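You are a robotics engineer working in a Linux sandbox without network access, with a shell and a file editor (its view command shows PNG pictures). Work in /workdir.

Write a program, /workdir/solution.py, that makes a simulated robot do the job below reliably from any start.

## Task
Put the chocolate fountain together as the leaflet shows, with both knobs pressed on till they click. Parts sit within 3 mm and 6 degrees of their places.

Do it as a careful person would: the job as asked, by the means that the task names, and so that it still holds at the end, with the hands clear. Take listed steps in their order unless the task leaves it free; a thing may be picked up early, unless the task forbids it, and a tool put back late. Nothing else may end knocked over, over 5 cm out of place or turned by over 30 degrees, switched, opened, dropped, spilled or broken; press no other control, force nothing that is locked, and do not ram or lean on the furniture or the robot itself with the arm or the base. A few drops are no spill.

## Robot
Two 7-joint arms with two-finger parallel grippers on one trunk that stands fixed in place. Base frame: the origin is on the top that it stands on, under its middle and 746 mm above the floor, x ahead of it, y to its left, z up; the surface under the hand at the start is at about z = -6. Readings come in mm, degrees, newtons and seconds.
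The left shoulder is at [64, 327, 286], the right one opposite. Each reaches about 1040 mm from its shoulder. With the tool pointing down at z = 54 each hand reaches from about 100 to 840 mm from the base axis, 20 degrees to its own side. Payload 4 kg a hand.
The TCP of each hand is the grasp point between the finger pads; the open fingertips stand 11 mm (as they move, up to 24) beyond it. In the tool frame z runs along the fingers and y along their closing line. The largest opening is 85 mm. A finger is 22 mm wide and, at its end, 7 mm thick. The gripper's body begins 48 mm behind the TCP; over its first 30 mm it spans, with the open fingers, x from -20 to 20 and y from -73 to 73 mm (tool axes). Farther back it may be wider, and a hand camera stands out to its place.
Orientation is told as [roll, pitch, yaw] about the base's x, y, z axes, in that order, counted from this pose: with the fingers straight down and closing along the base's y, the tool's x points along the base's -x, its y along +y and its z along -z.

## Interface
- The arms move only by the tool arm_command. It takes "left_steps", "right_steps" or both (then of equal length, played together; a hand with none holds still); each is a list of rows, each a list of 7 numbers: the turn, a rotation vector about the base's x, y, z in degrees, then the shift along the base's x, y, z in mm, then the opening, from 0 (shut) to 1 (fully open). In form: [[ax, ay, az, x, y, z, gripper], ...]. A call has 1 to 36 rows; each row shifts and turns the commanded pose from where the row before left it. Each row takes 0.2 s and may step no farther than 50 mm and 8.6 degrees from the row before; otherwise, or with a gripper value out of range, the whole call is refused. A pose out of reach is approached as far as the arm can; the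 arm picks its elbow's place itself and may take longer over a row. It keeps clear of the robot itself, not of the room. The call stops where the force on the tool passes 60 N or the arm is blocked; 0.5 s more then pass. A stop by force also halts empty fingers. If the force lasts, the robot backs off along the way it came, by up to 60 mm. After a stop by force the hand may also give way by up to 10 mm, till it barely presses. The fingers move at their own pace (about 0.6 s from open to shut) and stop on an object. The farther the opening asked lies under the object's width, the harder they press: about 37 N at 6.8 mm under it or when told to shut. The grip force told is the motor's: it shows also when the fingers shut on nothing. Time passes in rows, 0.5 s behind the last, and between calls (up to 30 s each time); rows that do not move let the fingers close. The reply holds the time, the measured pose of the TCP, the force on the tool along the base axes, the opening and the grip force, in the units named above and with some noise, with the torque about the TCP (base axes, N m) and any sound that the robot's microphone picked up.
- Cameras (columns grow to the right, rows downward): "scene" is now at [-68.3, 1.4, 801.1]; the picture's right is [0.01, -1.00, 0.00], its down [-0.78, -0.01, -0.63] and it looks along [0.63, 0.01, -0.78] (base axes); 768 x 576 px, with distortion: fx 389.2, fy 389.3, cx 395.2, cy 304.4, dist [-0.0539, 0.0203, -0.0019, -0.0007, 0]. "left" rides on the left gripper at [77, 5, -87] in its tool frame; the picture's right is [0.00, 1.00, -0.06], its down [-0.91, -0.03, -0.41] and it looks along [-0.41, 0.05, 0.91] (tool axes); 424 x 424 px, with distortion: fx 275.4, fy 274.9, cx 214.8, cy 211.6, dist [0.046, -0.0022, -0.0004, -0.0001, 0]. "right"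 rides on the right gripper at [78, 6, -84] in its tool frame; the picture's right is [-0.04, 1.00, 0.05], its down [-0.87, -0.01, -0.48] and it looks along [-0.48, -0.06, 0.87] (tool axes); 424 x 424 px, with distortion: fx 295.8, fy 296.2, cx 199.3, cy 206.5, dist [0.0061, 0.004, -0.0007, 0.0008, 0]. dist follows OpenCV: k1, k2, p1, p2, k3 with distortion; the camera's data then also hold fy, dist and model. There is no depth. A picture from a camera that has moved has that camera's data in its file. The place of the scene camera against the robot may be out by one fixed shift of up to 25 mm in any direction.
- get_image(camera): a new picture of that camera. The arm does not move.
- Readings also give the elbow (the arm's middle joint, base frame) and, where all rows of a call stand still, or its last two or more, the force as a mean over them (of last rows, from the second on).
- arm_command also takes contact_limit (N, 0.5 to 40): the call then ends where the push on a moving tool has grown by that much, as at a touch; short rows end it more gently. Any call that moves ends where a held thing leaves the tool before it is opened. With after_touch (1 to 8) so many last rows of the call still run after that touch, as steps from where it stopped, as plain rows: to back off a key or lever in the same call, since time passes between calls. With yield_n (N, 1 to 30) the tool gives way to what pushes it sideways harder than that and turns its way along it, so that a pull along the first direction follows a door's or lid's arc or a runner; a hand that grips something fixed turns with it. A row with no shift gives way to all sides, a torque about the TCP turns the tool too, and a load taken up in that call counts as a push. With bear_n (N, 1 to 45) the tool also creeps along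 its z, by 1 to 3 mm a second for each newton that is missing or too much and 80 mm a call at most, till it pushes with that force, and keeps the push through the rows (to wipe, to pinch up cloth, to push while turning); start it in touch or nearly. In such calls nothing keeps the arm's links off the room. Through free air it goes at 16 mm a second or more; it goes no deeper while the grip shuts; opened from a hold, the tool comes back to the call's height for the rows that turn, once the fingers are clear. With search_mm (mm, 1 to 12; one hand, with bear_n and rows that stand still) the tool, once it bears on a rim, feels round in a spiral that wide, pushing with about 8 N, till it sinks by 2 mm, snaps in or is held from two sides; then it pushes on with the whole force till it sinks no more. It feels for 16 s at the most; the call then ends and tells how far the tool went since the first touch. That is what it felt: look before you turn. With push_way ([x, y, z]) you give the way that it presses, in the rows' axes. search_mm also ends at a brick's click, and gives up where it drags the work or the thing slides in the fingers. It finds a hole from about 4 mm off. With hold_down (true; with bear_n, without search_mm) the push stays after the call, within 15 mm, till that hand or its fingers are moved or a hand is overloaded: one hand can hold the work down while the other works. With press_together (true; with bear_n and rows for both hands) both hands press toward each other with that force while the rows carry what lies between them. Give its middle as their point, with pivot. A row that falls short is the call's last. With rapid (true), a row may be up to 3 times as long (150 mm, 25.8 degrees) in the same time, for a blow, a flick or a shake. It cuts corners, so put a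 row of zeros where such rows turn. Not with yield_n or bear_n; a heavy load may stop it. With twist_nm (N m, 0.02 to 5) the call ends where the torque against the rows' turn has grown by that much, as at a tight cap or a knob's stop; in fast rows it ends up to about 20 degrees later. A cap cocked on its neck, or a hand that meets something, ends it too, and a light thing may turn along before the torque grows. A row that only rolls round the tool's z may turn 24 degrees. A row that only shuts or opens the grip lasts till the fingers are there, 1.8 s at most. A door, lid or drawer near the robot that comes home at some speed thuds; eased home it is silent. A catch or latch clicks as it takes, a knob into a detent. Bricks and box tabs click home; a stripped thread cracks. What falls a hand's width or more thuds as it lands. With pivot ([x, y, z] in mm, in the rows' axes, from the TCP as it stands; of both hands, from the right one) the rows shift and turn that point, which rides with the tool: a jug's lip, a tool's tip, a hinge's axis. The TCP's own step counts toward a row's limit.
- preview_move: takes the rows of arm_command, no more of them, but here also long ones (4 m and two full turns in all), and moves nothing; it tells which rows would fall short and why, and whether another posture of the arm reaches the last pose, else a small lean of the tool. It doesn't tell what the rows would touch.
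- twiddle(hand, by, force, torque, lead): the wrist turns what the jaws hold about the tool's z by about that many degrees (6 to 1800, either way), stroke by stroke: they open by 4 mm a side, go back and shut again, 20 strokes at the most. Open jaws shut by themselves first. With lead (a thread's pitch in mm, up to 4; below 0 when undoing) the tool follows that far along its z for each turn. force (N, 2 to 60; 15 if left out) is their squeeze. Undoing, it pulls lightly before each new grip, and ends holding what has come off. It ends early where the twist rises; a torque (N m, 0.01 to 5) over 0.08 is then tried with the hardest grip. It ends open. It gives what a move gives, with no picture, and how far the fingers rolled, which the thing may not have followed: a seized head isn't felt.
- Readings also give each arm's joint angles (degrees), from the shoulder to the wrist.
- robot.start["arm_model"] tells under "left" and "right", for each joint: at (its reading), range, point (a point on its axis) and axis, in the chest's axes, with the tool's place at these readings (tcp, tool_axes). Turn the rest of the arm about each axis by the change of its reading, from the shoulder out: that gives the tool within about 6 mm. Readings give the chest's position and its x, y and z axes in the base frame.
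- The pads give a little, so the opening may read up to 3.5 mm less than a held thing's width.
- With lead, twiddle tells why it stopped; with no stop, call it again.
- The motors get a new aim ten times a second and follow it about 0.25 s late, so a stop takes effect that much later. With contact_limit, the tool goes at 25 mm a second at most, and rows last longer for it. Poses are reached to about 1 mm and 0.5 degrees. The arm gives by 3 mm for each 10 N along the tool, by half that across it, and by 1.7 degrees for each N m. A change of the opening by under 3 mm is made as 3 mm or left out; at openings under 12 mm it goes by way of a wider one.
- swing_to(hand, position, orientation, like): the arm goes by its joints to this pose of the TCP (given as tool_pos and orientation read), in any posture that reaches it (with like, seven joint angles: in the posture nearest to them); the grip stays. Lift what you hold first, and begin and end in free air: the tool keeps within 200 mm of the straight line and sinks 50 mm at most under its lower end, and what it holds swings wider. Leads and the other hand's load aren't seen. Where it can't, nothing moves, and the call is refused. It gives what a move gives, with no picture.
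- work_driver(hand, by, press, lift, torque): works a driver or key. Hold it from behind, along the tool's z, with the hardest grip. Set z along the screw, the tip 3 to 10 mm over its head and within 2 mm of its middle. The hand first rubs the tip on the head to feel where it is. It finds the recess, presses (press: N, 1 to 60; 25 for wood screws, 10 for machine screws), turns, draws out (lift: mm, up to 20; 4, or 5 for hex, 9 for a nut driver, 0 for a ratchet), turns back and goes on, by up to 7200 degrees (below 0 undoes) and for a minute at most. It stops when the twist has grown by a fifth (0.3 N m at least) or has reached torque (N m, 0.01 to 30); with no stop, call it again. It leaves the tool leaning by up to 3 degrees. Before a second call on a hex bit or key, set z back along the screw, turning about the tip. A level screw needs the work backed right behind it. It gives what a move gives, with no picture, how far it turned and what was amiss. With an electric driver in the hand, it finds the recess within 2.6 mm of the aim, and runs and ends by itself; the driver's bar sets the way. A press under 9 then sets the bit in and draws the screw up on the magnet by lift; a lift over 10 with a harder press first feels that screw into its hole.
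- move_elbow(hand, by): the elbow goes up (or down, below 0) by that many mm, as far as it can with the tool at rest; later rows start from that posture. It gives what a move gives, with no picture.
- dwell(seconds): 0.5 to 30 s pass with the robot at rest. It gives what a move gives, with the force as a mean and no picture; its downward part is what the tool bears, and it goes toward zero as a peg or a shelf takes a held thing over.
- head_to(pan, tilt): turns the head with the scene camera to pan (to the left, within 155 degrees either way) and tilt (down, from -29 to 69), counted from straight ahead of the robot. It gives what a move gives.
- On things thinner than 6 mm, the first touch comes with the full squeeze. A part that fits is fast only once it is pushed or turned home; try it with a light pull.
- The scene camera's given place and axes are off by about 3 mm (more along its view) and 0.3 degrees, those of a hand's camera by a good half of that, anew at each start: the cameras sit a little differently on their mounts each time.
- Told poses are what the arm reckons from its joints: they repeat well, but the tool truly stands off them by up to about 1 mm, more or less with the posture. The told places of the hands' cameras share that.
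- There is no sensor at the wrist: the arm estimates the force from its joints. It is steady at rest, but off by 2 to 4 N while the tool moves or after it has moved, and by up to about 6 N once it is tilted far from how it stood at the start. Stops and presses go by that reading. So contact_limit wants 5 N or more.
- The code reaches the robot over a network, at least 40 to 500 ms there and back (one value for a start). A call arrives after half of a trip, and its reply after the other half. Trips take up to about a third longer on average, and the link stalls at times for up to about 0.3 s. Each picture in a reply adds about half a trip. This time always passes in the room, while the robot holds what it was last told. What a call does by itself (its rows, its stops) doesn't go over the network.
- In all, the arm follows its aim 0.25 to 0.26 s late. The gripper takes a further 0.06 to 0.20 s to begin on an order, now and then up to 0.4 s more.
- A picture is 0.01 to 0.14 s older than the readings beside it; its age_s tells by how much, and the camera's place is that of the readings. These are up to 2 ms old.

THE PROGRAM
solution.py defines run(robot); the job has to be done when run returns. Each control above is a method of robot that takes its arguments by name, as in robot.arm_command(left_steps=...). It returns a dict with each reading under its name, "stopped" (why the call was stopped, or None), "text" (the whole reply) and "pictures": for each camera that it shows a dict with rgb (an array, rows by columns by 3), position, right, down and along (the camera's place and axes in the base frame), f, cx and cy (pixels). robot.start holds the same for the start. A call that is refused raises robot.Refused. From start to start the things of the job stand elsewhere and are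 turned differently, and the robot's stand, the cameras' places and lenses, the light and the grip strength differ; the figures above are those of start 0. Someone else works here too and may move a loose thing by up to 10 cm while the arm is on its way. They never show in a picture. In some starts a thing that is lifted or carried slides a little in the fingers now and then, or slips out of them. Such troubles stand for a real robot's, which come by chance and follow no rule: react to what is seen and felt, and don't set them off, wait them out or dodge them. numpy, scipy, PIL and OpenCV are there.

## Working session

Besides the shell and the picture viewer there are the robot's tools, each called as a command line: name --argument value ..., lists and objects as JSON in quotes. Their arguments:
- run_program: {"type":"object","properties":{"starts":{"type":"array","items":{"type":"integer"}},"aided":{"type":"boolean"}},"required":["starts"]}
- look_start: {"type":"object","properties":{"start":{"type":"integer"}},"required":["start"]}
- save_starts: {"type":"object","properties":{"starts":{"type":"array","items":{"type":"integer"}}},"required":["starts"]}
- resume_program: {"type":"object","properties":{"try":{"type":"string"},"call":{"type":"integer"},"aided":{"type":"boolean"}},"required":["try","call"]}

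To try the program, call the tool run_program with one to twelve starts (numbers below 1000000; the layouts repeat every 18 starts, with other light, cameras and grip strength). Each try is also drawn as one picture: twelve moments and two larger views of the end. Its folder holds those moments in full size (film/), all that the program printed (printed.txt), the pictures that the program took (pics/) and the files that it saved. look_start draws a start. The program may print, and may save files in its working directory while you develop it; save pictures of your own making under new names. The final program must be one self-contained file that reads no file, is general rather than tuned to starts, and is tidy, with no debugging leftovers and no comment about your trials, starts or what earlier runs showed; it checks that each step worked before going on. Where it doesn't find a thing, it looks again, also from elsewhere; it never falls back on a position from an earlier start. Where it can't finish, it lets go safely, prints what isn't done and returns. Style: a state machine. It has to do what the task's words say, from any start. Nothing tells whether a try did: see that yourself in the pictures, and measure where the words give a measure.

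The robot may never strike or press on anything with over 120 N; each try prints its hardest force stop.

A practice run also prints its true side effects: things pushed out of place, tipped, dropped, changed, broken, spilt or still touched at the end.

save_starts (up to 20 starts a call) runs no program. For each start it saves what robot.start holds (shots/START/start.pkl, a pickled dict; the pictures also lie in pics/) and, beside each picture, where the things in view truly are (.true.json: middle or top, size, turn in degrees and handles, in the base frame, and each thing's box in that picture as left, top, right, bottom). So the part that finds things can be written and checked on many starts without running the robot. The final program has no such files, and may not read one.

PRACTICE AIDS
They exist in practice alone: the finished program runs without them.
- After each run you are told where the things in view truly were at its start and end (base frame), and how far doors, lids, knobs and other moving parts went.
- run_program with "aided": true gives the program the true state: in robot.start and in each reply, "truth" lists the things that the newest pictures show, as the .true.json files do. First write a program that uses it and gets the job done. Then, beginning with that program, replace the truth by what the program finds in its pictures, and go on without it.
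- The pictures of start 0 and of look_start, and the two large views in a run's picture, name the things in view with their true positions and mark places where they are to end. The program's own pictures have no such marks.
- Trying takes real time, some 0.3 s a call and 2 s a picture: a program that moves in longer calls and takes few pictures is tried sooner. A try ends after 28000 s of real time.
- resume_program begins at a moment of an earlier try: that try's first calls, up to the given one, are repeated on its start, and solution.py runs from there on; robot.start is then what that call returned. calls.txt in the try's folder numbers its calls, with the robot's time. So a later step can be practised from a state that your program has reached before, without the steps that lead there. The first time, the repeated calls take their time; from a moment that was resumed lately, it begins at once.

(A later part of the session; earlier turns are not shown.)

```bash
cd /workdir && cat src/e_zbench.py
```

```text
class Part(Body):
    """A loose part; its pose is None while it is not known."""

    def __init__(self, kind, shape):
        super().__init__(shape, None)
        self.kind, self.seated = kind, False


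def refit(views, body, others, shift=4.0, tilt=8.0, reaches=(4.5, 3, 3, 1.5, 1.5), axes=np.eye(3)):
    """The body moved onto the pictures' edges, by about the given shift and tilt at most.

    Bright things look a little too large, so their size in a picture is not trusted for their distance.
    """
    def moved(x):
        R = turn(axes @ x[3:6]) @ turn(body.pose.axis * x[6])
        return [Body(body.shape, body.pose.turned(R, body.middle).moved(axes @ x[:3]))]

    def nearer(view, x):
        return view.camera.moved(x[7] * (body.middle - view.camera.p))

    spread = np.r_[np.ones(3) * shift, np.ones(3) * tilt, 60 if isinstance(body.shape, Auger) else 1e-3, 0.025]
    return moved(fit(views, moved, spread, others, reaches, nearer))[0]


def right_way_round(views, knob, others):
    """The knob, turned end for end if that agrees better with where the pictures show its hole."""
    votes = 0.0
    for view, (z, sense) in itertools.product(views, ((knob.shape.height, 1), (0, -1))):
        middle, rim = (knob.pose(circle((0, 0, z), radius)[::4]) for radius in (1.5, 7.5))
        sight = view.camera.p - middle[0]
        facing = sense * unit(sight) @ knob.pose.axis
        if facing > 0.3 and view.shows(rim, others).all():
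            hole = view.brightness(middle).min() < view.brightness(rim).min() - 0.3
            votes += sense * (2 if hole else -1) * facing / norm(sight)
    return knob.reversed() if votes > 0 else knob


def along_coil(views, auger, others):
    """The auger screwed along its coil, which looks the same everywhere and either way round, till its ends match."""
    ends = [(0, np.eye(3)), (auger.shape.height, turn([180, 0, 0]))]
    moves = [Pose(UP * z, turn(UP * 360 * z / auger.shape.pitch) @ flip)
             for end, flip in ends for z in end + np.arange(-32, 33, 4)]
    best = max((Body(auger.shape, auger.pose @ move) for move in moves), key=lambda body: support(views, body, others))
    return refit(views, best, others)


def sits(body, seat):
    """Whether a body is in its place on a seat."""
    offset = body.middle - seat.pose(body.shape.middle)
    return norm(offset[:2]) < 3 and abs(offset[2]) < 2.5 and angle_between(body.pose.axis, UP) < 5


def nearby(views, body, reach):
    """The body moved sideways, within some reach, to where it best matches the pictures."""
    shifts = grid((-reach, reach + 1), (-reach, reach + 1), 1)
    scores = sweep(views, body.shape, [body.pose.R], body.middle + shifts)[0] - norm(shifts) / 400
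    return Body(body.shape, body.pose.moved(shifts[scores.argmax()]))


def jiggled(views, body, others):
    """The body shifted and tipped a little, to where it best matches the pictures."""
    ways = [body.pose.R @ turn(tip) for tip in grid((-15, 16), (-15, 16), 5)]
    middles = body.middle + np.concatenate([grid((-9, 10), (-9, 10), 3, z) for z in range(-9, 10, 3)])
    scores = sweep(views, body.shape, ways, middles, others)
    i, j = np.unravel_index(scores.argmax(), scores.shape)
    return centred(body.shape, middles[j], ways[i])


class Bench:
    """What is known of the work place: the fountain's base, the leaflet, the loose parts and the cameras' mounts."""

    def __init__(self):
        self.mounts = {name: Pose() for name in ("scene", "left", "right")}
        self.board_tints = {}
        self.fountain, self.board, self.scale = None, None, 1.0
        self.leaflet, self.parts, self.glimpses = [], [], []

    def at(self, points):
        return self.fountain(np.asarray(points, float) * self.scale)

    def on_board(self, points):
        return self.board(np.asarray(points, float) * self.scale)

    def base(self):
        return [*fountain_bodies(self.fountain, self.scale)[:-1], Body(Block(*PANEL, self.scale), self.fountain)]

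    def ground(self):
        table = Block((-900, -1100, -90), (600, 1100, BOARD[0][2]), self.scale)
        return [Body(table, self.board), Body(Block(*BOARD, self.scale), self.board)]

    def things(self, without=None):
        """All that stands on the table and the board."""
        return self.base() + self.leaflet + [part for part in self.parts if part.pose and part is not without]

    def solids(self, without=None):
        """The things, with the parts' hollows filled."""
        return [Body(body.shape.filled, body.pose) if isinstance(body, Part) else body for body in self.things(without)]

    def loose(self):
        return [part for part in self.parts if part.pose and not part.seated]

    def neighbours(self, part):
        """The loose parts of other kinds close to a part, the nearest first."""
        skin = as_balls(part.pose(part.shape.skin(8)))
        rooms = {other: gaps(skin, [other]) for other in self.loose() if other.kind != part.kind}
        return [other for other in sorted(rooms, key=rooms.get) if rooms[other] < 35]

    def lost(self):
        return [part for part in self.parts if not part.pose]

    def tower(self):
        return [part for part in self.parts if part.seated]

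    def floor(self, points):
        """Height of the table, the board, the panel or the bowl under each point; the bowl's brim overhangs."""
        height = np.full(len(points), float(BOARD[0][2]))
        for pose, (low, high) in ((self.board, BOARD), (self.fountain, PANEL)):
            local = pose.local(points) / self.scale
            height[np.all((local[:, :2] > low[:2]) & (local[:, :2] < high[:2]), axis=1)] = high[2]
        radius, (rim, bottom) = norm(local[:, :2]), BOWL[6:8]
        in_bowl = radius < np.where(local[:, 2] > rim[1], rim[0], FOOT_RADIUS)
        height[in_bowl] = np.interp(radius[in_bowl], *zip(bottom, rim))
        return self.fountain.p[2] + height * self.scale

    def levels(self, places):
        """The places as spots on the board's level or over the bowl; round the bowl's brim as both."""
        local = self.fountain.local(places) * [1, 1, 0] / self.scale
        return self.at(np.concatenate([local[norm(local) > FOOT_RADIUS], local[norm(local) < 110] + 100 * UP]))

    def calibrate(self, views, reaches):
        """Fits the base's pose and scale together with the errors of the cameras' told poses."""
        names = list(self.mounts)

        def bodies(x):
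            pose, scale = Pose(self.fountain.p + x[:3], turn(UP * x[3]) @ self.fountain.R), self.scale + x[4]
            return [*fountain_bodies(pose, scale), Body(Block(*PANEL, scale), pose), Body(Block(*BOARD, scale), pose)]

        def mount(name, x):
            error = x[5:].reshape(-1, 6)[names.index(name)]
            return Pose(error[:3], turn(error[3:]))

        spread = [8, 8, 6, 3, 0.03] + [15] * 3 + [0.3] * 3 + [1.7, 1.7, 2.5, 0.2, 0.2, 0.2] * 2
        start = np.concatenate([np.zeros(5)] + [np.r_[pose.p, rotvec_of(pose.R)] for pose in self.mounts.values()])
        x = fit(views, bodies, spread, self.things()[len(self.base()):], reaches,
                lambda view, x: view.told @ mount(view.name, x), start)
        self.fountain = self.board = bodies(x)[0].pose
        self.scale += x[4]
        self.mounts.update({name: mount(name, x) for name in names})

    def register(self, view, seat, hiders, spread):
        """Shifts a view's camera so that the fountain round a seat lies on the picture's edges."""
        fixed = [*fountain_bodies(self.fountain, self.scale), *self.tower()]
        near = [body for body in fixed if norm((body.middle - seat)[:2]) < 80]
        far = [body for body in fixed if body not in near and not isinstance(body.shape, Wire)]
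        camera = view.camera
        view.shift = view.shift + fit([view], lambda _: near, spread, [*hiders, *far, self.base()[-1]],
                                      (4.5, 3, 2.25, 1.5), lambda _, x: camera.moved(x))

    def follow_base(self, views, hiders):
        """Tells whether the views show the base to have been moved; if so it is placed anew, with the tower."""
        def bodies(pose):
            return [*fountain_bodies(pose, self.scale), Body(Block(*PANEL, self.scale), pose)]

        def fitted(start):
            def pose(x):
                return Pose(start.p + [x[0], x[1], 0], turn(UP * x[2]) @ start.R)
            return pose(fit(views, lambda x: bodies(pose(x)), (5, 5, 2), hiders, (7.5, 4.5, 3, 2.25, 1.5)))

        hiders = [*hiders, *self.leaflet, *self.tower()]
        poses = [self.fountain, fitted(self.fountain)]
        (before, sight), (after, _) = (support(views, bodies(pose)[0], hiders) for pose in poses)
        log("base", before, after, sight, poses[1].p - poses[0].p, quiet=True)
        if max(before, after) < 0.2 and sight > 0.5:
            yaw = round(bearing(self.fountain.R[:, 0]))
            found = find_fountain(views, self.fountain.p + grid((-120, 121), (-120, 121), 3),
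                                  range(yaw - 46, yaw + 47, 2), [self.scale])
            poses.append(fitted(found[0]) if found else self.fountain)
            after = support(views, bodies(poses[-1])[0], hiders)[0]
        corners = [(0, 0, 0), *DISCS]
        moved = norm(poses[-1](corners) - self.fountain(corners)).max()
        if after < max(0.3, before + 0.1) or sight < 0.5 or moved < max(4.5, 14 / len(views)):
            return False
        for part in self.tower():
            part.pose = poses[-1] @ self.fountain.inverse() @ part.pose
        self.fountain = poses[-1]
        return True

    def learn_tints(self, views):
        board = self.on_board(grid((-120, 160), (-400, 420), 20))
        for name in self.mounts:
            samples = [view.tints(board, self.things()) for view in views if view.name == name]
            self.board_tints[name] = np.median(np.concatenate(samples), axis=0)

    def upright_poses(self, shape, places):
        """Ways and middles for a part that stands, or leans over an edge of the board."""
        standing = np.c_[places[:, :2], self.floor(places)] + shape.middle
        poses = [(shape.SPINS, standing)]
        local = self.board.local(places)[:, :2]
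        low, high = (np.array(corner[:2]) * self.scale for corner in BOARD)
        for axis, sense in itertools.product((0, 1), (1, -1)):
            beyond = sense * (local[:, axis] - (high if sense > 0 else low)[axis])
            along = (local[:, 1 - axis] > low[1 - axis]) & (local[:, 1 - axis] < high[1 - axis])
            band = along & (beyond > -2) & (beyond < 0.8 * shape.radius)
            if band.any() and shape.height < 2 * shape.radius:
                slope = min(-BOARD[0][2] * self.scale / (1.45 * shape.radius), 0.7)
                axes = turn_onto(UP, UP + sense * slope * self.board.R[:, axis])
                feet = np.c_[places[band, :2], self.board.p[2] - slope * beyond[band]]
                poses.append(([axes], feet + axes @ shape.middle))
        return poses

    def resting(self, shape, places, tilts, step):
        """Ways and middles for a part that rests on the floor at some tilts, all round in steps."""
        ways = [turn(UP * yaw) @ turn([0, tilt, 0]) for tilt in tilts for yaw in range(0, 360, step)]
        skin = shape.filled.skin(14) - shape.middle
        middles = np.repeat(places[None], len(ways), axis=0)
        for axes, row in zip(ways, middles):
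            offsets = skin @ axes.T
            for batch in np.array_split(row, len(row) // 100 + 1):
                floors = self.floor((batch[:, None] + offsets * [1, 1, 0]).reshape(-1, 3))
                batch[:, 2] = (floors.reshape(-1, len(skin)) - offsets[:, 2]).max(axis=1)
        return ways, middles

    def fallen_poses(self, shape, places):
        """Ways and middles for a part that lies on its side or upside down."""
        if isinstance(shape, Auger):
            return [self.resting(shape, places, [90], 6)]
        return [self.resting(shape, places, [tilt], step) for tilt, step in [(180, 360), (90, 15)][:1 + shape.can_lie]]

    def propped_poses(self, shape, places):
        """Ways and middles for a part that rests aslant."""
        step, tilts = (10, (60, 70, 80)) if isinstance(shape, Auger) else (24, (15, 32, 50, 72))
        return (self.resting(shape, places, [tilt, 180 - tilt], step) for tilt in tilts)

    def measure(self, views, body, others, **spread):
        """Refits a part at rest; one that comes out nearly upright on the floor is set exactly so."""
        body = refit(views, body, others, **spread)
        if body.shape.reversible and body.pose.axis[2] < 0:
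            body = body.reversed()
        if isinstance(body.shape, Knob):
            body = right_way_round(views, body, others)
        if isinstance(body.shape, Auger) and body.pose.axis[2] < 0.9 and len(views) > 2:
            body = along_coil(views, body, others)
        floor = self.floor(body.middle[None])[0]
        if angle_between(body.pose.axis, UP) < 6 and abs(body.pose.p[2] - floor) < 3:
            level = body.pose.turned(turn_onto(body.pose.axis, UP), body.middle)
            body = refit(views, Body(body.shape, level.moved(UP * (floor - level.p[2]))), others,
                         (2, 2, 1e-3), 1e-3, (2.25, 1.5))
        return body

    def relocate(self, part, views):
        """Measures a loose part anew where it was; its pose is lost if it does not show there."""
        others = self.things(part)
        bodies = [self.measure(views, start, others, shift=2, tilt=3, reaches=(6, 4.5, 3, 1.5, 1.5))
                  for start in (part, nearby(views, part, 6))]
        marks = [self.mark(part.kind, body, views, others, True) - 0.05 * (body is not bodies[0]) for body in bodies]
        log("look", max(marks), bodies[np.argmax(marks)].middle - part.middle, angle_between(bodies[np.argmax(marks)].pose.axis, part.pose.axis), np.array(marks), quiet=len(views) > 1)
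        part.pose = bodies[np.argmax(marks)].pose if max(marks) > least_mark(part.kind, True) else None

    def take_stock(self, views, places, seat=None, kind=None):
        """Forgets parts that the views show to be gone, and looks for lost ones: at a seat, then at the places."""
        for part in self.loose():
            if support(views, part, self.things(part))[1] > 1.2:
                self.relocate(part, views)
        for part in [part for part in self.lost() if part.kind == kind][:1]:
            self.locate_over(part, views, seat)
        places, marks, self.glimpses = self.levels(places), {part: least_mark(part.kind) for part in self.lost()}, []
        for poses, part in itertools.product((self.upright_poses, self.fallen_poses, self.propped_poses), marks):
            if not part.pose:
                marks[part] = self.locate(part, views, places, poses, marks[part])
            elif marks[part] < least_mark(part.kind) + 0.1:
                around = places[norm((places - part.middle)[:, :2]) < 30]
                marks[part] = self.locate(part, views, around, poses, marks[part] + 0.03)

    def hunches(self):
        """The few free places where lost parts have just shown best, though too faintly to be sure."""
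        kinds = {part.kind for part in self.lost()}
        scores = np.array([(kind in kinds) * (mark / least_mark(kind) - 0.7) for kind, mark, _ in self.glimpses])
        spots = np.reshape([middle for _, _, middle in self.glimpses], (-1, 3))
        return spots[peaks(scores * (gaps(as_balls(spots)[:, None], self.solids()) > 2), spots, 3, 40)]

    def locate_over(self, part, views, seat):
        """Looks for a part on its seat or caught above it, and sets its pose if it is there."""
        others, heights = self.things(part), np.arange(0, seat.rise, 1.5)
        scores = sweep(views, part.shape, [np.eye(3)], seat.pose.p + part.shape.middle + heights[:, None] * UP)[0]
        starts = [seat.pose @ Pose(UP * heights[i], spin)
                  for i in [0, *peaks(scores, heights[:, None], 2, 5)] for spin in part.shape.SPINS]
        starts.append(nearby(views, Body(part.shape, seat.pose), 3).pose)
        bodies = [refit(views, Body(part.shape, pose), others, 1.5, 3) for pose in starts]
        marks = [self.mark(part.kind, body, views, others, True) - 0.08 * (not sits(body, seat)) for body in bodies]
        log("over", part.kind, len(views), np.array(marks), bodies[np.argmax(marks)].pose.p - seat.pose.p, angle_between(bodies[np.argmax(marks)].pose.axis, UP))
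        part.pose = bodies[np.argmax(marks)].pose if max(marks) > least_mark(part.kind, True) + 0.04 else None

    def locate(self, part, views, places, poses, best):
        """Looks for a part in some poses at the places, and gives the best mark.

        The part's pose is set where two or more views show it better than the best mark so far.
        """
        others = self.solids(part)
        if poses != self.upright_poses:
            spots = np.c_[places[:, :2], self.floor(places) + min(part.shape.radius, part.shape.height / 2)]
            votes = [view.shows(spots, others) * (view.striking[view.cells(view.pixels(spots))] - 0.5)
                     for view in views]
            places = places[np.sum(votes, axis=0) > 0]
        rough = []
        for ways, middles in poses(part.shape, places):
            middles = np.broadcast_to(middles, (len(ways), *middles.shape[-2:]))
            middles = middles[:, gaps(as_balls(middles.mean(axis=0))[:, None], others) > 2]
            for axes, row, scores in zip(ways, middles, sweep(views, part.shape, ways, middles, others)):
                for i in peaks(scores, row, 8, 14):
                    body = centred(part.shape, row[i], axes)
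                    rough.append((scores[i] + 0.32 * gleam(part.kind, body, views, others), body))
        tried = []
        for _, body in sorted(rough, key=lambda entry: -entry[0]):
            if len(tried) < 10 and sum(norm(body.middle - middle) < 30 for middle in tried) < 4:
                tried.append(body.middle)
                near = [view for view in views if view.shows(body.middle[None], others)[0]]
                if poses == self.propped_poses and "tier" in part.kind:
                    body = jiggled(near, body, others)
                body = self.measure(near, body, others)
                mark = self.mark(part.kind, body, near, others)
                if gaps(as_balls(body.pose(part.shape.skin(8))), others + self.ground()) > -4:
                    self.glimpses.append((part.kind, mark, body.middle))
                    if mark > best and len(near) > 1:
                        best, part.pose = mark, body.pose
        log("locate", part.kind, poses.__name__, best, part.pose and part.middle, part.pose and angle_between(part.pose.axis, UP), quiet=True)
        return best

    def locate_held(self, kind, views, body, tool):
        """A part as it now sits between the pads, where it may have slid and tipped; None if it does not show."""
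        others, rough = self.things(), []
        slides = grid((-16, 17), (-16, 17), 2) @ tool.R.T[[0, 2, 1]]
        for tilt in range(-33, 34, 3):
            pose = body.pose.turned(turn(tilt * tool.R[:, 1]), tool([0, 0, 12]))
            middles = pose(body.shape.middle) + slides
            scores = sweep(views, body.shape, [pose.R], middles)[0] - abs(tilt) / 500 - norm(slides) / 400
            rough.append((scores.max(), centred(body.shape, middles[scores.argmax()], pose.R)))
        starts = [body, *(start for _, start in sorted(rough, key=lambda entry: -entry[0])[:4])]
        bodies = [refit(views, start, others, (2, 1, 2), (1, 2.5, 1), (6, 4.5, 3, 3, 1.5, 1.5), tool.R)
                  for start in starts]
        doubts = [0.05 * (found is not bodies[0]) + angle_between(found.pose.axis, body.pose.axis) / 300
                  + norm(found.middle - body.middle) / 200 for found in bodies]
        marks = [self.mark(kind, found, views, others, True) - doubt / len(views)
                 for found, doubt in zip(bodies, doubts)]
        log("held", len(views), np.array(marks), (bodies[np.argmax(marks)].middle - body.middle) @ tool.R, rotvec_of(turn_onto(body.pose.axis, bodies[np.argmax(marks)].pose.axis)) @ tool.R)
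        return bodies[np.argmax(marks)] if max(marks) > least_mark(kind, True) - 0.03 else None

    def locate_held_ring(self, view, ring, tool, width):
        """The ring, squeezed oval, where the picture shows its colour between the pads; None if it does not show."""
        outer, wall = ring.shape.radius, ring.shape.length[0]
        across = (width - wall) / 2
        oval = np.array(circle((0, 0, 0), 1)) * [1.8 * (outer - wall / 2) - 0.8 * across, across, 0]
        way = unit(np.cross(tool.R[:, 1], ring.pose.axis))
        axes = np.array([way, tool.R[:, 1], ring.pose.axis])
        slides = np.arange(-12, 12.5, 0.5)
        points = np.array([ring.middle + slides[:, None, None] * way + oval @ turn([0, tilt, 0]) @ axes
                           for tilt in range(-50, 51, 10)])
        colours = np.maximum(view.rgb[view.cells(view.pixels(points))], 0) + 6
        redness = np.log(colours[..., 0] / colours[..., 1]) - self.board_tints[view.name][0]
        shares = np.mean(redness > TINTS["seal ring"][0][0], axis=2).max(axis=0)
        log("held ring", shares.max(), slides[shares > shares.max() - 0.04].mean())
        if shares.max() < 0.55:
            return None
        return Body(ring.shape, ring.pose.moved(way * slides[shares > shares.max() - 0.04].mean()))

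    def has_colour(self, kind, body, views, others):
        core = Body(getattr(body.shape, "core", body.shape).slim, body.pose)
        skin = body.pose(core.shape.skin(4))
        tints = [tint for view in views for tint in view.tints(skin, [core, *others]) - self.board_tints[view.name]]
        low, high = TINTS.get(kind, STEEL_TINT)
        return bool(tints) and np.all((np.median(tints, axis=0) > low) & (np.median(tints, axis=0) < high))

    def mark(self, kind, body, views, others, expected=False):
        """How well the pictures bear out that a part of this kind is there.

        Shiny parts take on the hand's colour when it is near, so an expected one is known by its edges alone.
        """
        if (kind == "seal ring" or not expected) and not self.has_colour(kind, body, views, others):
            return 0.0
        share, sight = support(views, body, others)
        return (share + 0.22 * gleam(kind, body, views, others)) * sight / (sight + 0.15)
```

```bash
cd /workdir && cat src/f_arm.py src/c_model.py
```

```text
# -------------------------------------------------------------------- moving

class Setback(Exception):
    """A step did not work out; the job recovers and tries again."""


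class Refusal(Setback):
    """The robot has refused a call."""


TOLD_ZERO = np.diag([-1.0, 1.0, -1.0])
OPEN = 85.0
ROOMS = (28, 16)


def about(axis, degrees):
    """A stack of rotations about the y (1) or z (2) axis."""
    c, s = np.cos(np.radians(degrees)), np.sin(np.radians(degrees))
    i, j = (axis + 1) % 3, (axis + 2) % 3
    R = np.zeros(np.shape(degrees) + (3, 3))
    R[..., axis, axis], R[..., i, i], R[..., j, j], R[..., j, i], R[..., i, j] = 1, c, c, s, -s
    return R


class Link:
    """The connection to the robot, with its latest readings and the sounds heard."""

    def __init__(self, robot):
        self.robot, self.readings, self.sounds = robot, dict(robot.start), []

    def call(self, control, **arguments):
        try:
            reply = getattr(self.robot, control)(**arguments)
        except self.robot.Refused as refusal:
            raise Refusal(f"{control} was refused: {refusal}") from None
        self.readings.update(reply)
        self.sounds += re.findall("snap|click|pop", str(reply.get("heard")))
        return reply


class Arm:
    """One arm: its kinematics, the room it takes up, and its moves."""

    SWIVELS = np.array([0.0, -25, 25, -50, 50, -75, 75])
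    EXITS = [(25, 0), (55, 0), (110, 0), (110, 70), (170, 0), (190, 110), (225, 0), (280, 60), (330, 170),
             (0, -80), (90, -80)]
    SIDESTEPS = 5 * unit([UP, *(heading(azimuth) + rise * UP for azimuth in range(0, 360, 30) for rise in (0, 1))])
    HIGH_PLACES = [(400, 440, 420), (400, 440, 520), (560, 330, 420), (560, 180, 420), (520, 20, 420)]

    def __init__(self, link, name):
        self.link, self.name = link, name
        self.side = 1 if name == "left" else -1
        self.aim, self.opening = self.pose, OPEN
        self.load, self.least_width, self.loss = None, 0.0, None
        self.goal, self.shunned = self.joints, []
        self.read_model(link.readings["arm_model"][name])
        picture = link.readings["pictures"].get(name) or link.call("get_image", camera=name)["pictures"][name]
        self.camera = self.pose.inverse() @ camera_pose(picture)
        self.rest, = self.easy_postures([(400, 440, 390)], [15])
        self.waypoints = list(self.easy_postures(self.HIGH_PLACES, (15, -80, 80)))

    def read_model(self, model):
        """Link lengths and joint senses, from the model turned back to its upright zero posture."""
        frame = Pose(self.link.readings["chest position"], np.array(self.link.readings["chest axes"]).T)
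        points, senses = [], []
        for point, axis, angle in zip(model["point"], model["axis"], model["at"]):
            points.append(frame(point))
            senses.append(np.sign(np.sum(frame.R @ axis)))
            frame = frame @ Pose().turned(turn(-angle * unit(axis)), np.array(point))
        self.senses, self.limits = np.array(senses), np.array(model["range"])
        self.shoulder = np.array([*points[0][:2], points[1][2]])
        self.upper, self.fore = points[3][2] - points[1][2], points[5][2] - points[3][2]
        self.offsets = points[2][1] - points[0][1], points[5][1] - points[2][1]
        self.hand = frame(model["tcp"])[2] - points[5][2]
        self.flange = frame.R @ np.array(model["tool_axes"]).T

    def reading(self, what):
        return np.array(self.link.readings[f"{self.name}_{what}"], float)

    @property
    def pose(self):
        told = Rotation.from_euler("xyz", self.reading("orientation"), degrees=True)
        return Pose(self.reading("tool_pos"), told.as_matrix() @ TOLD_ZERO)

    @property
    def joints(self):
        return self.reading("joint angles")

    @property
    def width(self):
        return float(self.reading("gripper_width"))

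    @property
    def resting(self):
        return np.abs(self.joints - self.rest).max() < 8

    @property
    def held(self):
        return Body(self.load.shape, self.pose @ self.load.pose)

    def forward(self, joints):
        """Elbow, wrist, TCP and tool axes for rows of joint angles."""
        q = (joints * self.senses).T
        upper = about(2, q[0]) @ about(1, q[1])
        rolled = upper @ about(2, q[2])
        fore = rolled @ about(1, q[3])
        axes = fore @ about(2, q[4]) @ about(1, q[5]) @ about(2, q[6]) @ self.flange
        elbow = self.shoulder + upper @ [0, self.offsets[0], self.upper]
        wrist = elbow + fore @ [0, self.offsets[1], self.fore]
        return elbow, wrist, wrist + self.hand * axes[..., 2], axes

    def postures(self, pose):
        """Joint angles for a pose, one row for each elbow swivel and wrist flip, and how awkward each is."""
        target = pose.p - self.hand * pose.axis - self.shoulder
        (a, b), c3, s3 = self.offsets, np.cos(np.radians(self.SWIVELS)), np.sin(np.radians(self.SWIVELS))
        u, v = 2 * self.upper * self.fore, 2 * a * self.fore * s3
        rest = (target @ target - a * a - b * b - 2 * a * b * c3 - self.upper ** 2 - self.fore ** 2) / np.hypot(u, v)
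        q4 = np.arctan2(v, u) + np.arccos(np.clip(rest, -1, 1))
        out = self.fore * np.sin(q4)
        wx, wy, wz = out * c3 - b * s3, a + out * s3 + b * c3, self.upper + self.fore * np.cos(q4)
        level = np.sqrt(np.maximum(target[:2] @ target[:2] - wy ** 2, 0))
        q1 = np.arctan2(target[1], target[0]) - np.arctan2(wy, level)
        q2 = np.arctan2(level, target[2]) - np.arctan2(wx, wz)
        q1, q2, q4 = np.degrees([q1, q2, q4])
        fore = about(2, q1) @ about(1, q2) @ about(2, self.SWIVELS) @ about(1, q4)
        W = fore.transpose(0, 2, 1) @ pose.R @ self.flange.T
        q5, q6, q7 = np.degrees([np.arctan2(W[:, 1, 2], W[:, 0, 2]), np.arccos(np.clip(W[:, 2, 2], -1, 1)),
                                 np.arctan2(W[:, 2, 1], -W[:, 2, 0])])
        rows = np.concatenate([np.stack([q1, q2, self.SWIVELS, q4, q5 + flip, q6 * sense, q7 + flip], axis=1)
                               for flip, sense in ((0, 1), (180, -1))])
        joints = (rows * self.senses + 180) % 360 - 180
        room = np.minimum(joints - self.limits[:, 0], self.limits[:, 1] - joints).min(axis=1)
        cost = (np.abs(joints[:, 2]) / 60 + np.abs(joints[:, 4]) / 200 + np.maximum(25 - room, 0) / 10
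                + np.maximum(20 - np.abs(joints[:, 5]), 0) / 10 + np.maximum(np.abs(joints[:, 0]) - 80, 0) / 5
                + np.maximum(np.abs(joints[:, 3]) - 120, 0) / 5
                + sum(1.5 * (np.abs(joints - posture).max(axis=1) < 30) for posture in self.shunned))
        reached = np.tile((np.abs(rest) < 1) & (level > 0), 2) & (room > 7)
        return joints, np.where(reached, cost, np.inf)

    def link_balls(self, joints):
        elbow, wrist, _, _ = self.forward(joints)
        share = np.linspace(0, 1, 7)[:, None]
        centres = np.concatenate([elbow[:, None] + 0.7 * share * (self.shoulder - elbow)[:, None],
                                  elbow[:, None] + share * (wrist - elbow)[:, None]], axis=1)
        return as_balls(centres, 54.0)

    def balls(self, joints):
        """Arm, hand and load as balls, for rows of joint angles."""
        _, _, tcp, axes = self.forward(joints)
        local = hand_balls(round(self.width))
        if self.load:
            local = np.concatenate([local, as_balls(self.load.pose(self.load.shape.skin(14)))])
        placed = np.repeat(local[None], len(joints), axis=0)
        placed[..., :3] = local[:, :3] @ axes.transpose(0, 2, 1) + tcp[:, None]
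        return np.concatenate([placed, self.link_balls(joints)], axis=1)

    def hand_bodies(self, pose):
        return [Body(block, pose) for block in [Block((-22, -75, -95), (22, 75, -44)), *finger_blocks(self.width, 1.5)]]

    def bodies(self, joints):
        """The arm in a posture, as something in the way of the other arm or of a camera."""
        elbow, wrist, tcp, axes = self.forward(joints)
        pose = Pose(tcp, axes)
        ends = [self.shoulder * [1, 1, 0], self.shoulder, elbow, wrist, pose([0, 0, -120])]
        rods = [Body(Revolved([(0, -40), (54, -40), (54, norm(b - a) + 40), (0, norm(b - a) + 40)]),
                     Pose(a, turn_onto(UP, b - a))) for a, b in zip(ends, ends[1:])]
        return [*rods, Body(Block((30, -48, -165), (105, 48, -75)), pose), *self.hand_bodies(pose)]

    def shifted(self, joints, shifts):
        """The postures near a given one that have the tool shifted in these ways, where there are any."""
        _, _, tcp, axes = self.forward(joints)
        for shift in shifts:
            options, cost = self.postures(Pose(tcp + shift, axes))
            change = np.where(np.isfinite(cost), np.abs(options - joints).max(axis=1), np.inf)
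            if change.min() < 70:
                yield options[change.argmin()]

    def way_out(self, obstacles):
        """Short shifts of the tool that lead from a cramped place, each to where there is most room."""
        way = [self.joints]
        while len(way) < 30:
            postures = np.array([way[-1], *self.shifted(way[-1], self.SIDESTEPS)])
            room = gaps(self.balls(postures), obstacles)
            if room.argmax() == 0 or room[0] > ROOMS[0] + 10:
                break
            way.append(postures[room.argmax()])
        return np.diff(self.forward(np.array(way))[2], axis=0)

    def route(self, goal, obstacles, room):
        """Postures that lead to the goal with some room from the obstacles, by way of raised poses if need be.

        A stop on the way is a posture with the room asked for there, which is less at both ends.
        """
        def free(first, second):
            change = second[0] - first[0]
            joints = np.linspace(first[0], second[0], int(np.abs(change) @ [0.5, 0.5, 0.3, 0.4, 0.2, 0.25, 0.1]) + 3)
            tcp = self.forward(joints)[2]
            wanted = np.minimum(first[1] + 0.15 * norm(tcp - tcp[0]), second[1] + 0.15 * norm(tcp - tcp[-1]))
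            return all(np.all(gaps(self.balls(joints[i::3]), obstacles) >= np.minimum(wanted[i::3], room))
                       for i in range(3))

        def exits(end):
            inward = unit((self.shoulder - self.forward(end[0])[2]) * [1, 1, 0])
            yield end
            for posture in self.shifted(end[0], [rise * UP + back * inward for rise, back in self.EXITS]):
                if free(end, (posture, room)):
                    yield posture, room

        start = self.joints
        ends = list(zip([start, goal], np.minimum(gaps(self.balls(np.array([start, goal])), obstacles) - 3, room)))
        if free(*ends):
            return [goal]
        outs, ins = (list(exits(end)) for end in ends)
        for first, last in sorted(itertools.product(outs, ins),
                                  key=lambda pair: norm(pair[0][0] - start) + norm(pair[1][0] - goal)):
            if free(first, last):
                return [first[0], last[0], goal]
        for middle in sorted(self.waypoints, key=lambda joints: norm(joints - start) + norm(joints - goal)):
            first = next((stop for stop in outs if free(stop, (middle, room))), None)
            last = first and next((stop for stop in ins if free(stop, (middle, room))), None)
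            if last:
                return [first[0], middle, last[0], goal]
        return []

    def easy_postures(self, places, azimuths):
        """Postures with the hand nearly straight down, where it reaches; y and azimuth count toward the arm's side."""
        for (x, y, z), azimuth in itertools.product(places, azimuths):
            options, cost = self.postures(Pose([x, y * self.side, z], tool_axes(azimuth * self.side, 10)))
            if np.isfinite(cost.min()):
                yield options[cost.argmin()]

    def travel(self, goal, obstacles, rooms=ROOMS):
        """Goes clear of the obstacles to a posture; tells whether there was a way."""
        stops = next(filter(None, (self.route(goal, obstacles, room) for room in rooms)), [])
        self.goal = goal
        for start, end in zip([self.joints, *stops], stops):
            if np.abs(end - start).max() > 0.3:
                self.swing(start, end)
        return bool(stops)

    def swing(self, start, end):
        """Goes by the joints, in pieces short enough for each to be taken straight; by rows where that is refused."""
        _, _, tcp, axes = self.forward(np.linspace(start, end, 9))
        goal, change = Pose(tcp[-1], axes[-1]), np.abs(end - start).max()
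        bulge = norm(tcp - np.linspace(tcp[0], tcp[-1], 9)).max()
        if bulge < 90 and tcp[:, 2].min() > min(tcp[0, 2], tcp[-1, 2]) - 20 and change < 150:
            angles = Rotation.from_matrix(goal.R @ TOLD_ZERO).as_euler("xyz", degrees=True)
            try:
                return self.arrive(goal, self.link.call("swing_to", hand=self.name, position=goal.p.tolist(),
                                                        orientation=angles.tolist(), like=end.tolist())["stopped"])
            except Refusal:
                if change < 15:
                    return self.arrive(goal, not self.glide(goal))
        self.swing(start, (start + end) / 2)
        return self.swing((start + end) / 2, end)

    def arrive(self, goal, stopped):
        there = not stopped and norm(self.pose.p - goal.p) < 8
        self.aim = goal if there else self.pose
        self.check_load()
        if not there:
            raise Setback(f"the {self.name} arm was stopped on its way")

    def rows(self, steps, openings=None, **options):
        """Runs rows of turn and shift, and keeps track of the commanded pose."""
        openings = [self.opening] * len(steps) if openings is None else openings
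        rows = [[*map(float, step), float(opening) / OPEN] for step, opening in zip(steps, openings)]
        reply = self.link.call("arm_command", **{f"{self.name}_steps": rows}, **options)
        total, self.opening = np.sum(steps, axis=0), openings[-1]
        if reply["stopped"]:
            total = total * np.clip((self.pose.p - self.aim.p) @ total[3:] / max(total[3:] @ total[3:], 1e-9), 0, 1)
        self.aim = Pose(self.aim.p + total[3:], turn(total[:3]) @ self.aim.R)
        if norm(self.aim.p - self.pose.p) > 20:
            self.aim = self.pose
        self.check_load()
        return reply

    def glide(self, goal, speed=100.0, touch=None):
        """Goes straight to a pose; tells whether it got there without being stopped."""
        step = np.r_[rotvec_of(goal.R @ self.aim.R.T), goal.p - self.aim.p]
        count = int(np.clip(np.ceil(max(norm(step[:3]) / 4, norm(step[3:]) / (0.2 * speed))), 1, 36))
        return not self.rows([step / count] * count, **({"contact_limit": touch} if touch else {}))["stopped"]

    def hold(self, count, **options):
        """Runs rows that stand still; like every move, this checks that the load is still held."""
        self.rows([np.zeros(6)] * count, **options)

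    def set_opening(self, width, count=1):
        widths = np.linspace(self.opening, np.clip(width, 0, OPEN), count + 1)[1:]
        self.rows([np.zeros(6)] * (count + 1), [*widths, widths[-1]])

    def check_load(self):
        if self.load and self.width < self.least_width:
            self.load, self.loss = None, self.pose.p
            raise Setback(f"the part has left the {self.name} hand")


# ------------------------------------------------------------------- shapes
# Shapes at full size; their common scale is measured in the survey. The fountain's frame has its
# origin under the bowl's middle, with y toward the knob panel.

SCALES = (0.9, 0.93, 0.96, 0.99, 1.02)
BOWL = [(0, 0), (83.2, 0), (77.6, 51.8), (68, 52), (68, 56.5), (103.1, 85.5), (99.9, 88.2), (66.1, 59.8),
        (15.5, 59.8), (15.5, 75), (4, 75), (4, 91), (0, 91)]
FOOT_RADIUS = BOWL[1][0]
PANEL = ((-65, 50, 0), (65, 180, 40))
DISCS = [(-29.7, 140, 40.2), (29.7, 140, 40.2)]
DISC_RADIUS = 17.7
SHAFT = [(0, 0), (2.6, 0), (2.6, 10.3), (0, 10.3)]
BOARD = ((-130, -410, -14), (170, 430, 0))
TABLE = ((-620, -650), (280, 670))


def circle(centre, radius):
    return [np.add(centre, radius * heading(a)) for a in range(0, 361, 10)]


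def tier_profile(radius, knee):
    return [(radius - 2, 0), (radius, 0), knee, (23, 23.4), (23, 38), (15.7, 38), (15.7, 20), (21, 20),
            (knee[0] - 2, knee[1] - 2)]


class Auger(Revolved):
    """Its envelope is what may be touched; hub, shaft and coil are what is seen."""

    ENVELOPE = [(0, 0), (10.3, 0), (10.3, 153), (5.2, 153), (5.2, 158), (0, 158)]
    CORE = [(0, 0), (10.3, 0), (10.3, 18.5), (5.1, 18.5), (5.1, 158), (0, 158)]
    COIL_SPAN, COIL_RADIUS, PITCH, WIRE = (25, 153), 7.5, 14.5, 2.9
    SPINS = [turn(UP * spin) for spin in range(0, 360, 90)]

    def __init__(self, scale):
        super().__init__(self.ENVELOPE, scale)
        self.core = Revolved(self.CORE, scale)
        z = np.arange(*self.COIL_SPAN, self.PITCH / 16)
        phi = 2 * np.pi * z / self.PITCH
        self.coil = np.stack([self.COIL_RADIUS * np.cos(phi), self.COIL_RADIUS * np.sin(phi), z], axis=1) * scale
        self.wire, self.pitch = self.WIRE * scale, self.PITCH * scale

    def outline(self, eye, spacing):
        points, tangents = self.core.outline(eye, spacing)
        stride = max(1, int(round(spacing / 2.5)))
        coil, way = self.coil[::stride], unit(np.gradient(self.coil, axis=0))[::stride]
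        side = self.wire * unit(np.cross(way, eye - coil))
        points, tangents = np.concatenate([points, coil + side, coil - side]), np.concatenate([tangents, way, way])
        offset = self.coil - points[:, None]
        ahead = np.einsum("ijk,ik->ij", offset, unit(eye - points))
        behind_coil = (ahead > self.wire) & (np.sum(offset ** 2, axis=2) - ahead ** 2 < 0.9 * self.wire ** 2)
        seen = ~behind_coil.any(axis=1) & ~self.core.hides(points, eye)
        return points[seen], tangents[seen]


class Knob(Revolved):
    """Its two ends look alike but for the dark hole in the lower one."""

    def __init__(self, scale):
        super().__init__([(0, 0), (13.4, 0), (13.4, 16), (13, 17.1), (12.1, 17.8), (0, 17.9)], scale)


def part_shapes(scale):
    profiles = {
        "large tier": tier_profile(68, (54.9, 13)),
        "medium tier": tier_profile(54, (44.2, 14)),
        "small tier": tier_profile(40, (34.5, 15)),
        "tube": [(17, 0), (20.5, 0), (20.5, 36), (15.2, 36), (15.2, 62), (11.7, 62), (11.7, 11), (17, 11)],
        "crown": [(16.3, 0), (20.2, 0), (20.2, 15), (27, 26.5), (23.7, 26.6), (16.3, 15)],
        "seal ring": [(16, 0), (23, 0), (23, 6.5), (16, 6.5)],
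    }
    return {**{kind: Revolved(profile, scale) for kind, profile in profiles.items()},
            "heat knob": Knob(scale), "motor knob": Knob(scale), "auger": Auger(scale)}


# Bounds on a part's colour against the board's: logarithms of red over green, and of green over blue.
TINTS = {"seal ring": ((0.18, -1), (9, 9)), "heat knob": ((0.18, -1), (9, 9)),
         "motor knob": ((-9, -9), (0.02, -0.04)), "crown": ((-9, 0.15), (0.4, 9))}
STEEL_TINT = ((-9, -9), (0.18, 0.4))


def least_mark(kind, expected=False):
    """How well the pictures must bear a part out; less is asked where it is expected."""
    if expected:
        return 0.22 if kind == "auger" else 0.27
    return {"auger": 0.27, "seal ring": 0.3, "heat knob": 0.38, "tube": 0.38, "large tier": 0.48,
            "medium tier": 0.44}.get(kind, 0.42)


# The leaflet's stand, from the middle of its foot plate, with x the way it faces.
LEAFLET_EDGES = [[(-58.5, -217, 273), (-58.5, 217, 273)],
                 [(30, -218, 2), (-100, -218, 2), (-100, 218, 2), (30, 218, 2)]]


def leaflet_bodies(pose, scale):
    sheet = pose @ Pose(np.array([99, 0, 0]) * scale, turn([0, -30, 0]))
    return [Body(Block((-4, -222, 0), (3, 222, 319), scale), sheet),
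            Body(Block((-110, -150, 0), (0, 150, 270), scale), sheet),
            Body(Block((-100, -218, 0), (99, 218, 3), scale), pose)]


def tip_reach(width):
    """How far the fingertips stand beyond the TCP at an opening."""
    return np.sqrt(57.5 ** 2 - (width / 2 - 5.5) ** 2) - 33


def finger_blocks(width, grow=0.0):
    """Pads, finger backs and knuckles in the tool frame."""
    y, z = width / 2, tip_reach(width)
    spans = [((-11, y, z - 38), (11, y + 7, z)), ((-11, y + 5, z - 44), (11, y + 14, z - 6)),
             ((-19, y + 3, z - 60), (19, y + 33, z - 38))]
    return [Block((np.array(low) - grow) * [1, side, 1], (np.array(high) + grow) * [1, side, 1])
            for low, high in spans for side in (1, -1)]


def fill_with_balls(block, radius):
    """Rows of x, y, z and radius for balls that fill a block."""
    radius = min(radius, (block.high - block.low).min() / 2)
    spans = [np.linspace(low, high, int(np.ceil((high - low) / (1.6 * radius) - 1e-6)) + 1)
             for low, high in zip(block.low + radius, block.high - radius)]
    return [(*centre, radius) for centre in itertools.product(*spans)]


@functools.lru_cache(maxsize=None)
def hand_balls(width):
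    """The gripper with its cameras and the wrist as balls in the tool frame."""
    fixed = [Block((-20, -35, -95), (20, 35, -48)), Block((-19, -72, -92), (19, 72, -52)),
             Block((-56, -20, -122), (-30, 20, -75)), Block((62, -22, -120), (104, 22, -76)),
             Block((36, -14, -128), (70, 14, -100)), Block((34, -47, -163), (90, 47, -135))]
    balls = [ball for block in finger_blocks(width) + fixed for ball in fill_with_balls(block, 13)]
    balls += [(0, 0, z, 42) for z in (-120, -150)] + [(0, 0, z, 47) for z in range(-190, -320, -40)]
    return np.array(balls)


def tool_axes(azimuth, tilt):
    """The tool leaning from straight down toward an azimuth, with its camera on the upper side."""
    return turn(UP * azimuth) @ turn([0, -tilt, 0]) @ np.diag([1.0, -1.0, -1.0])
```

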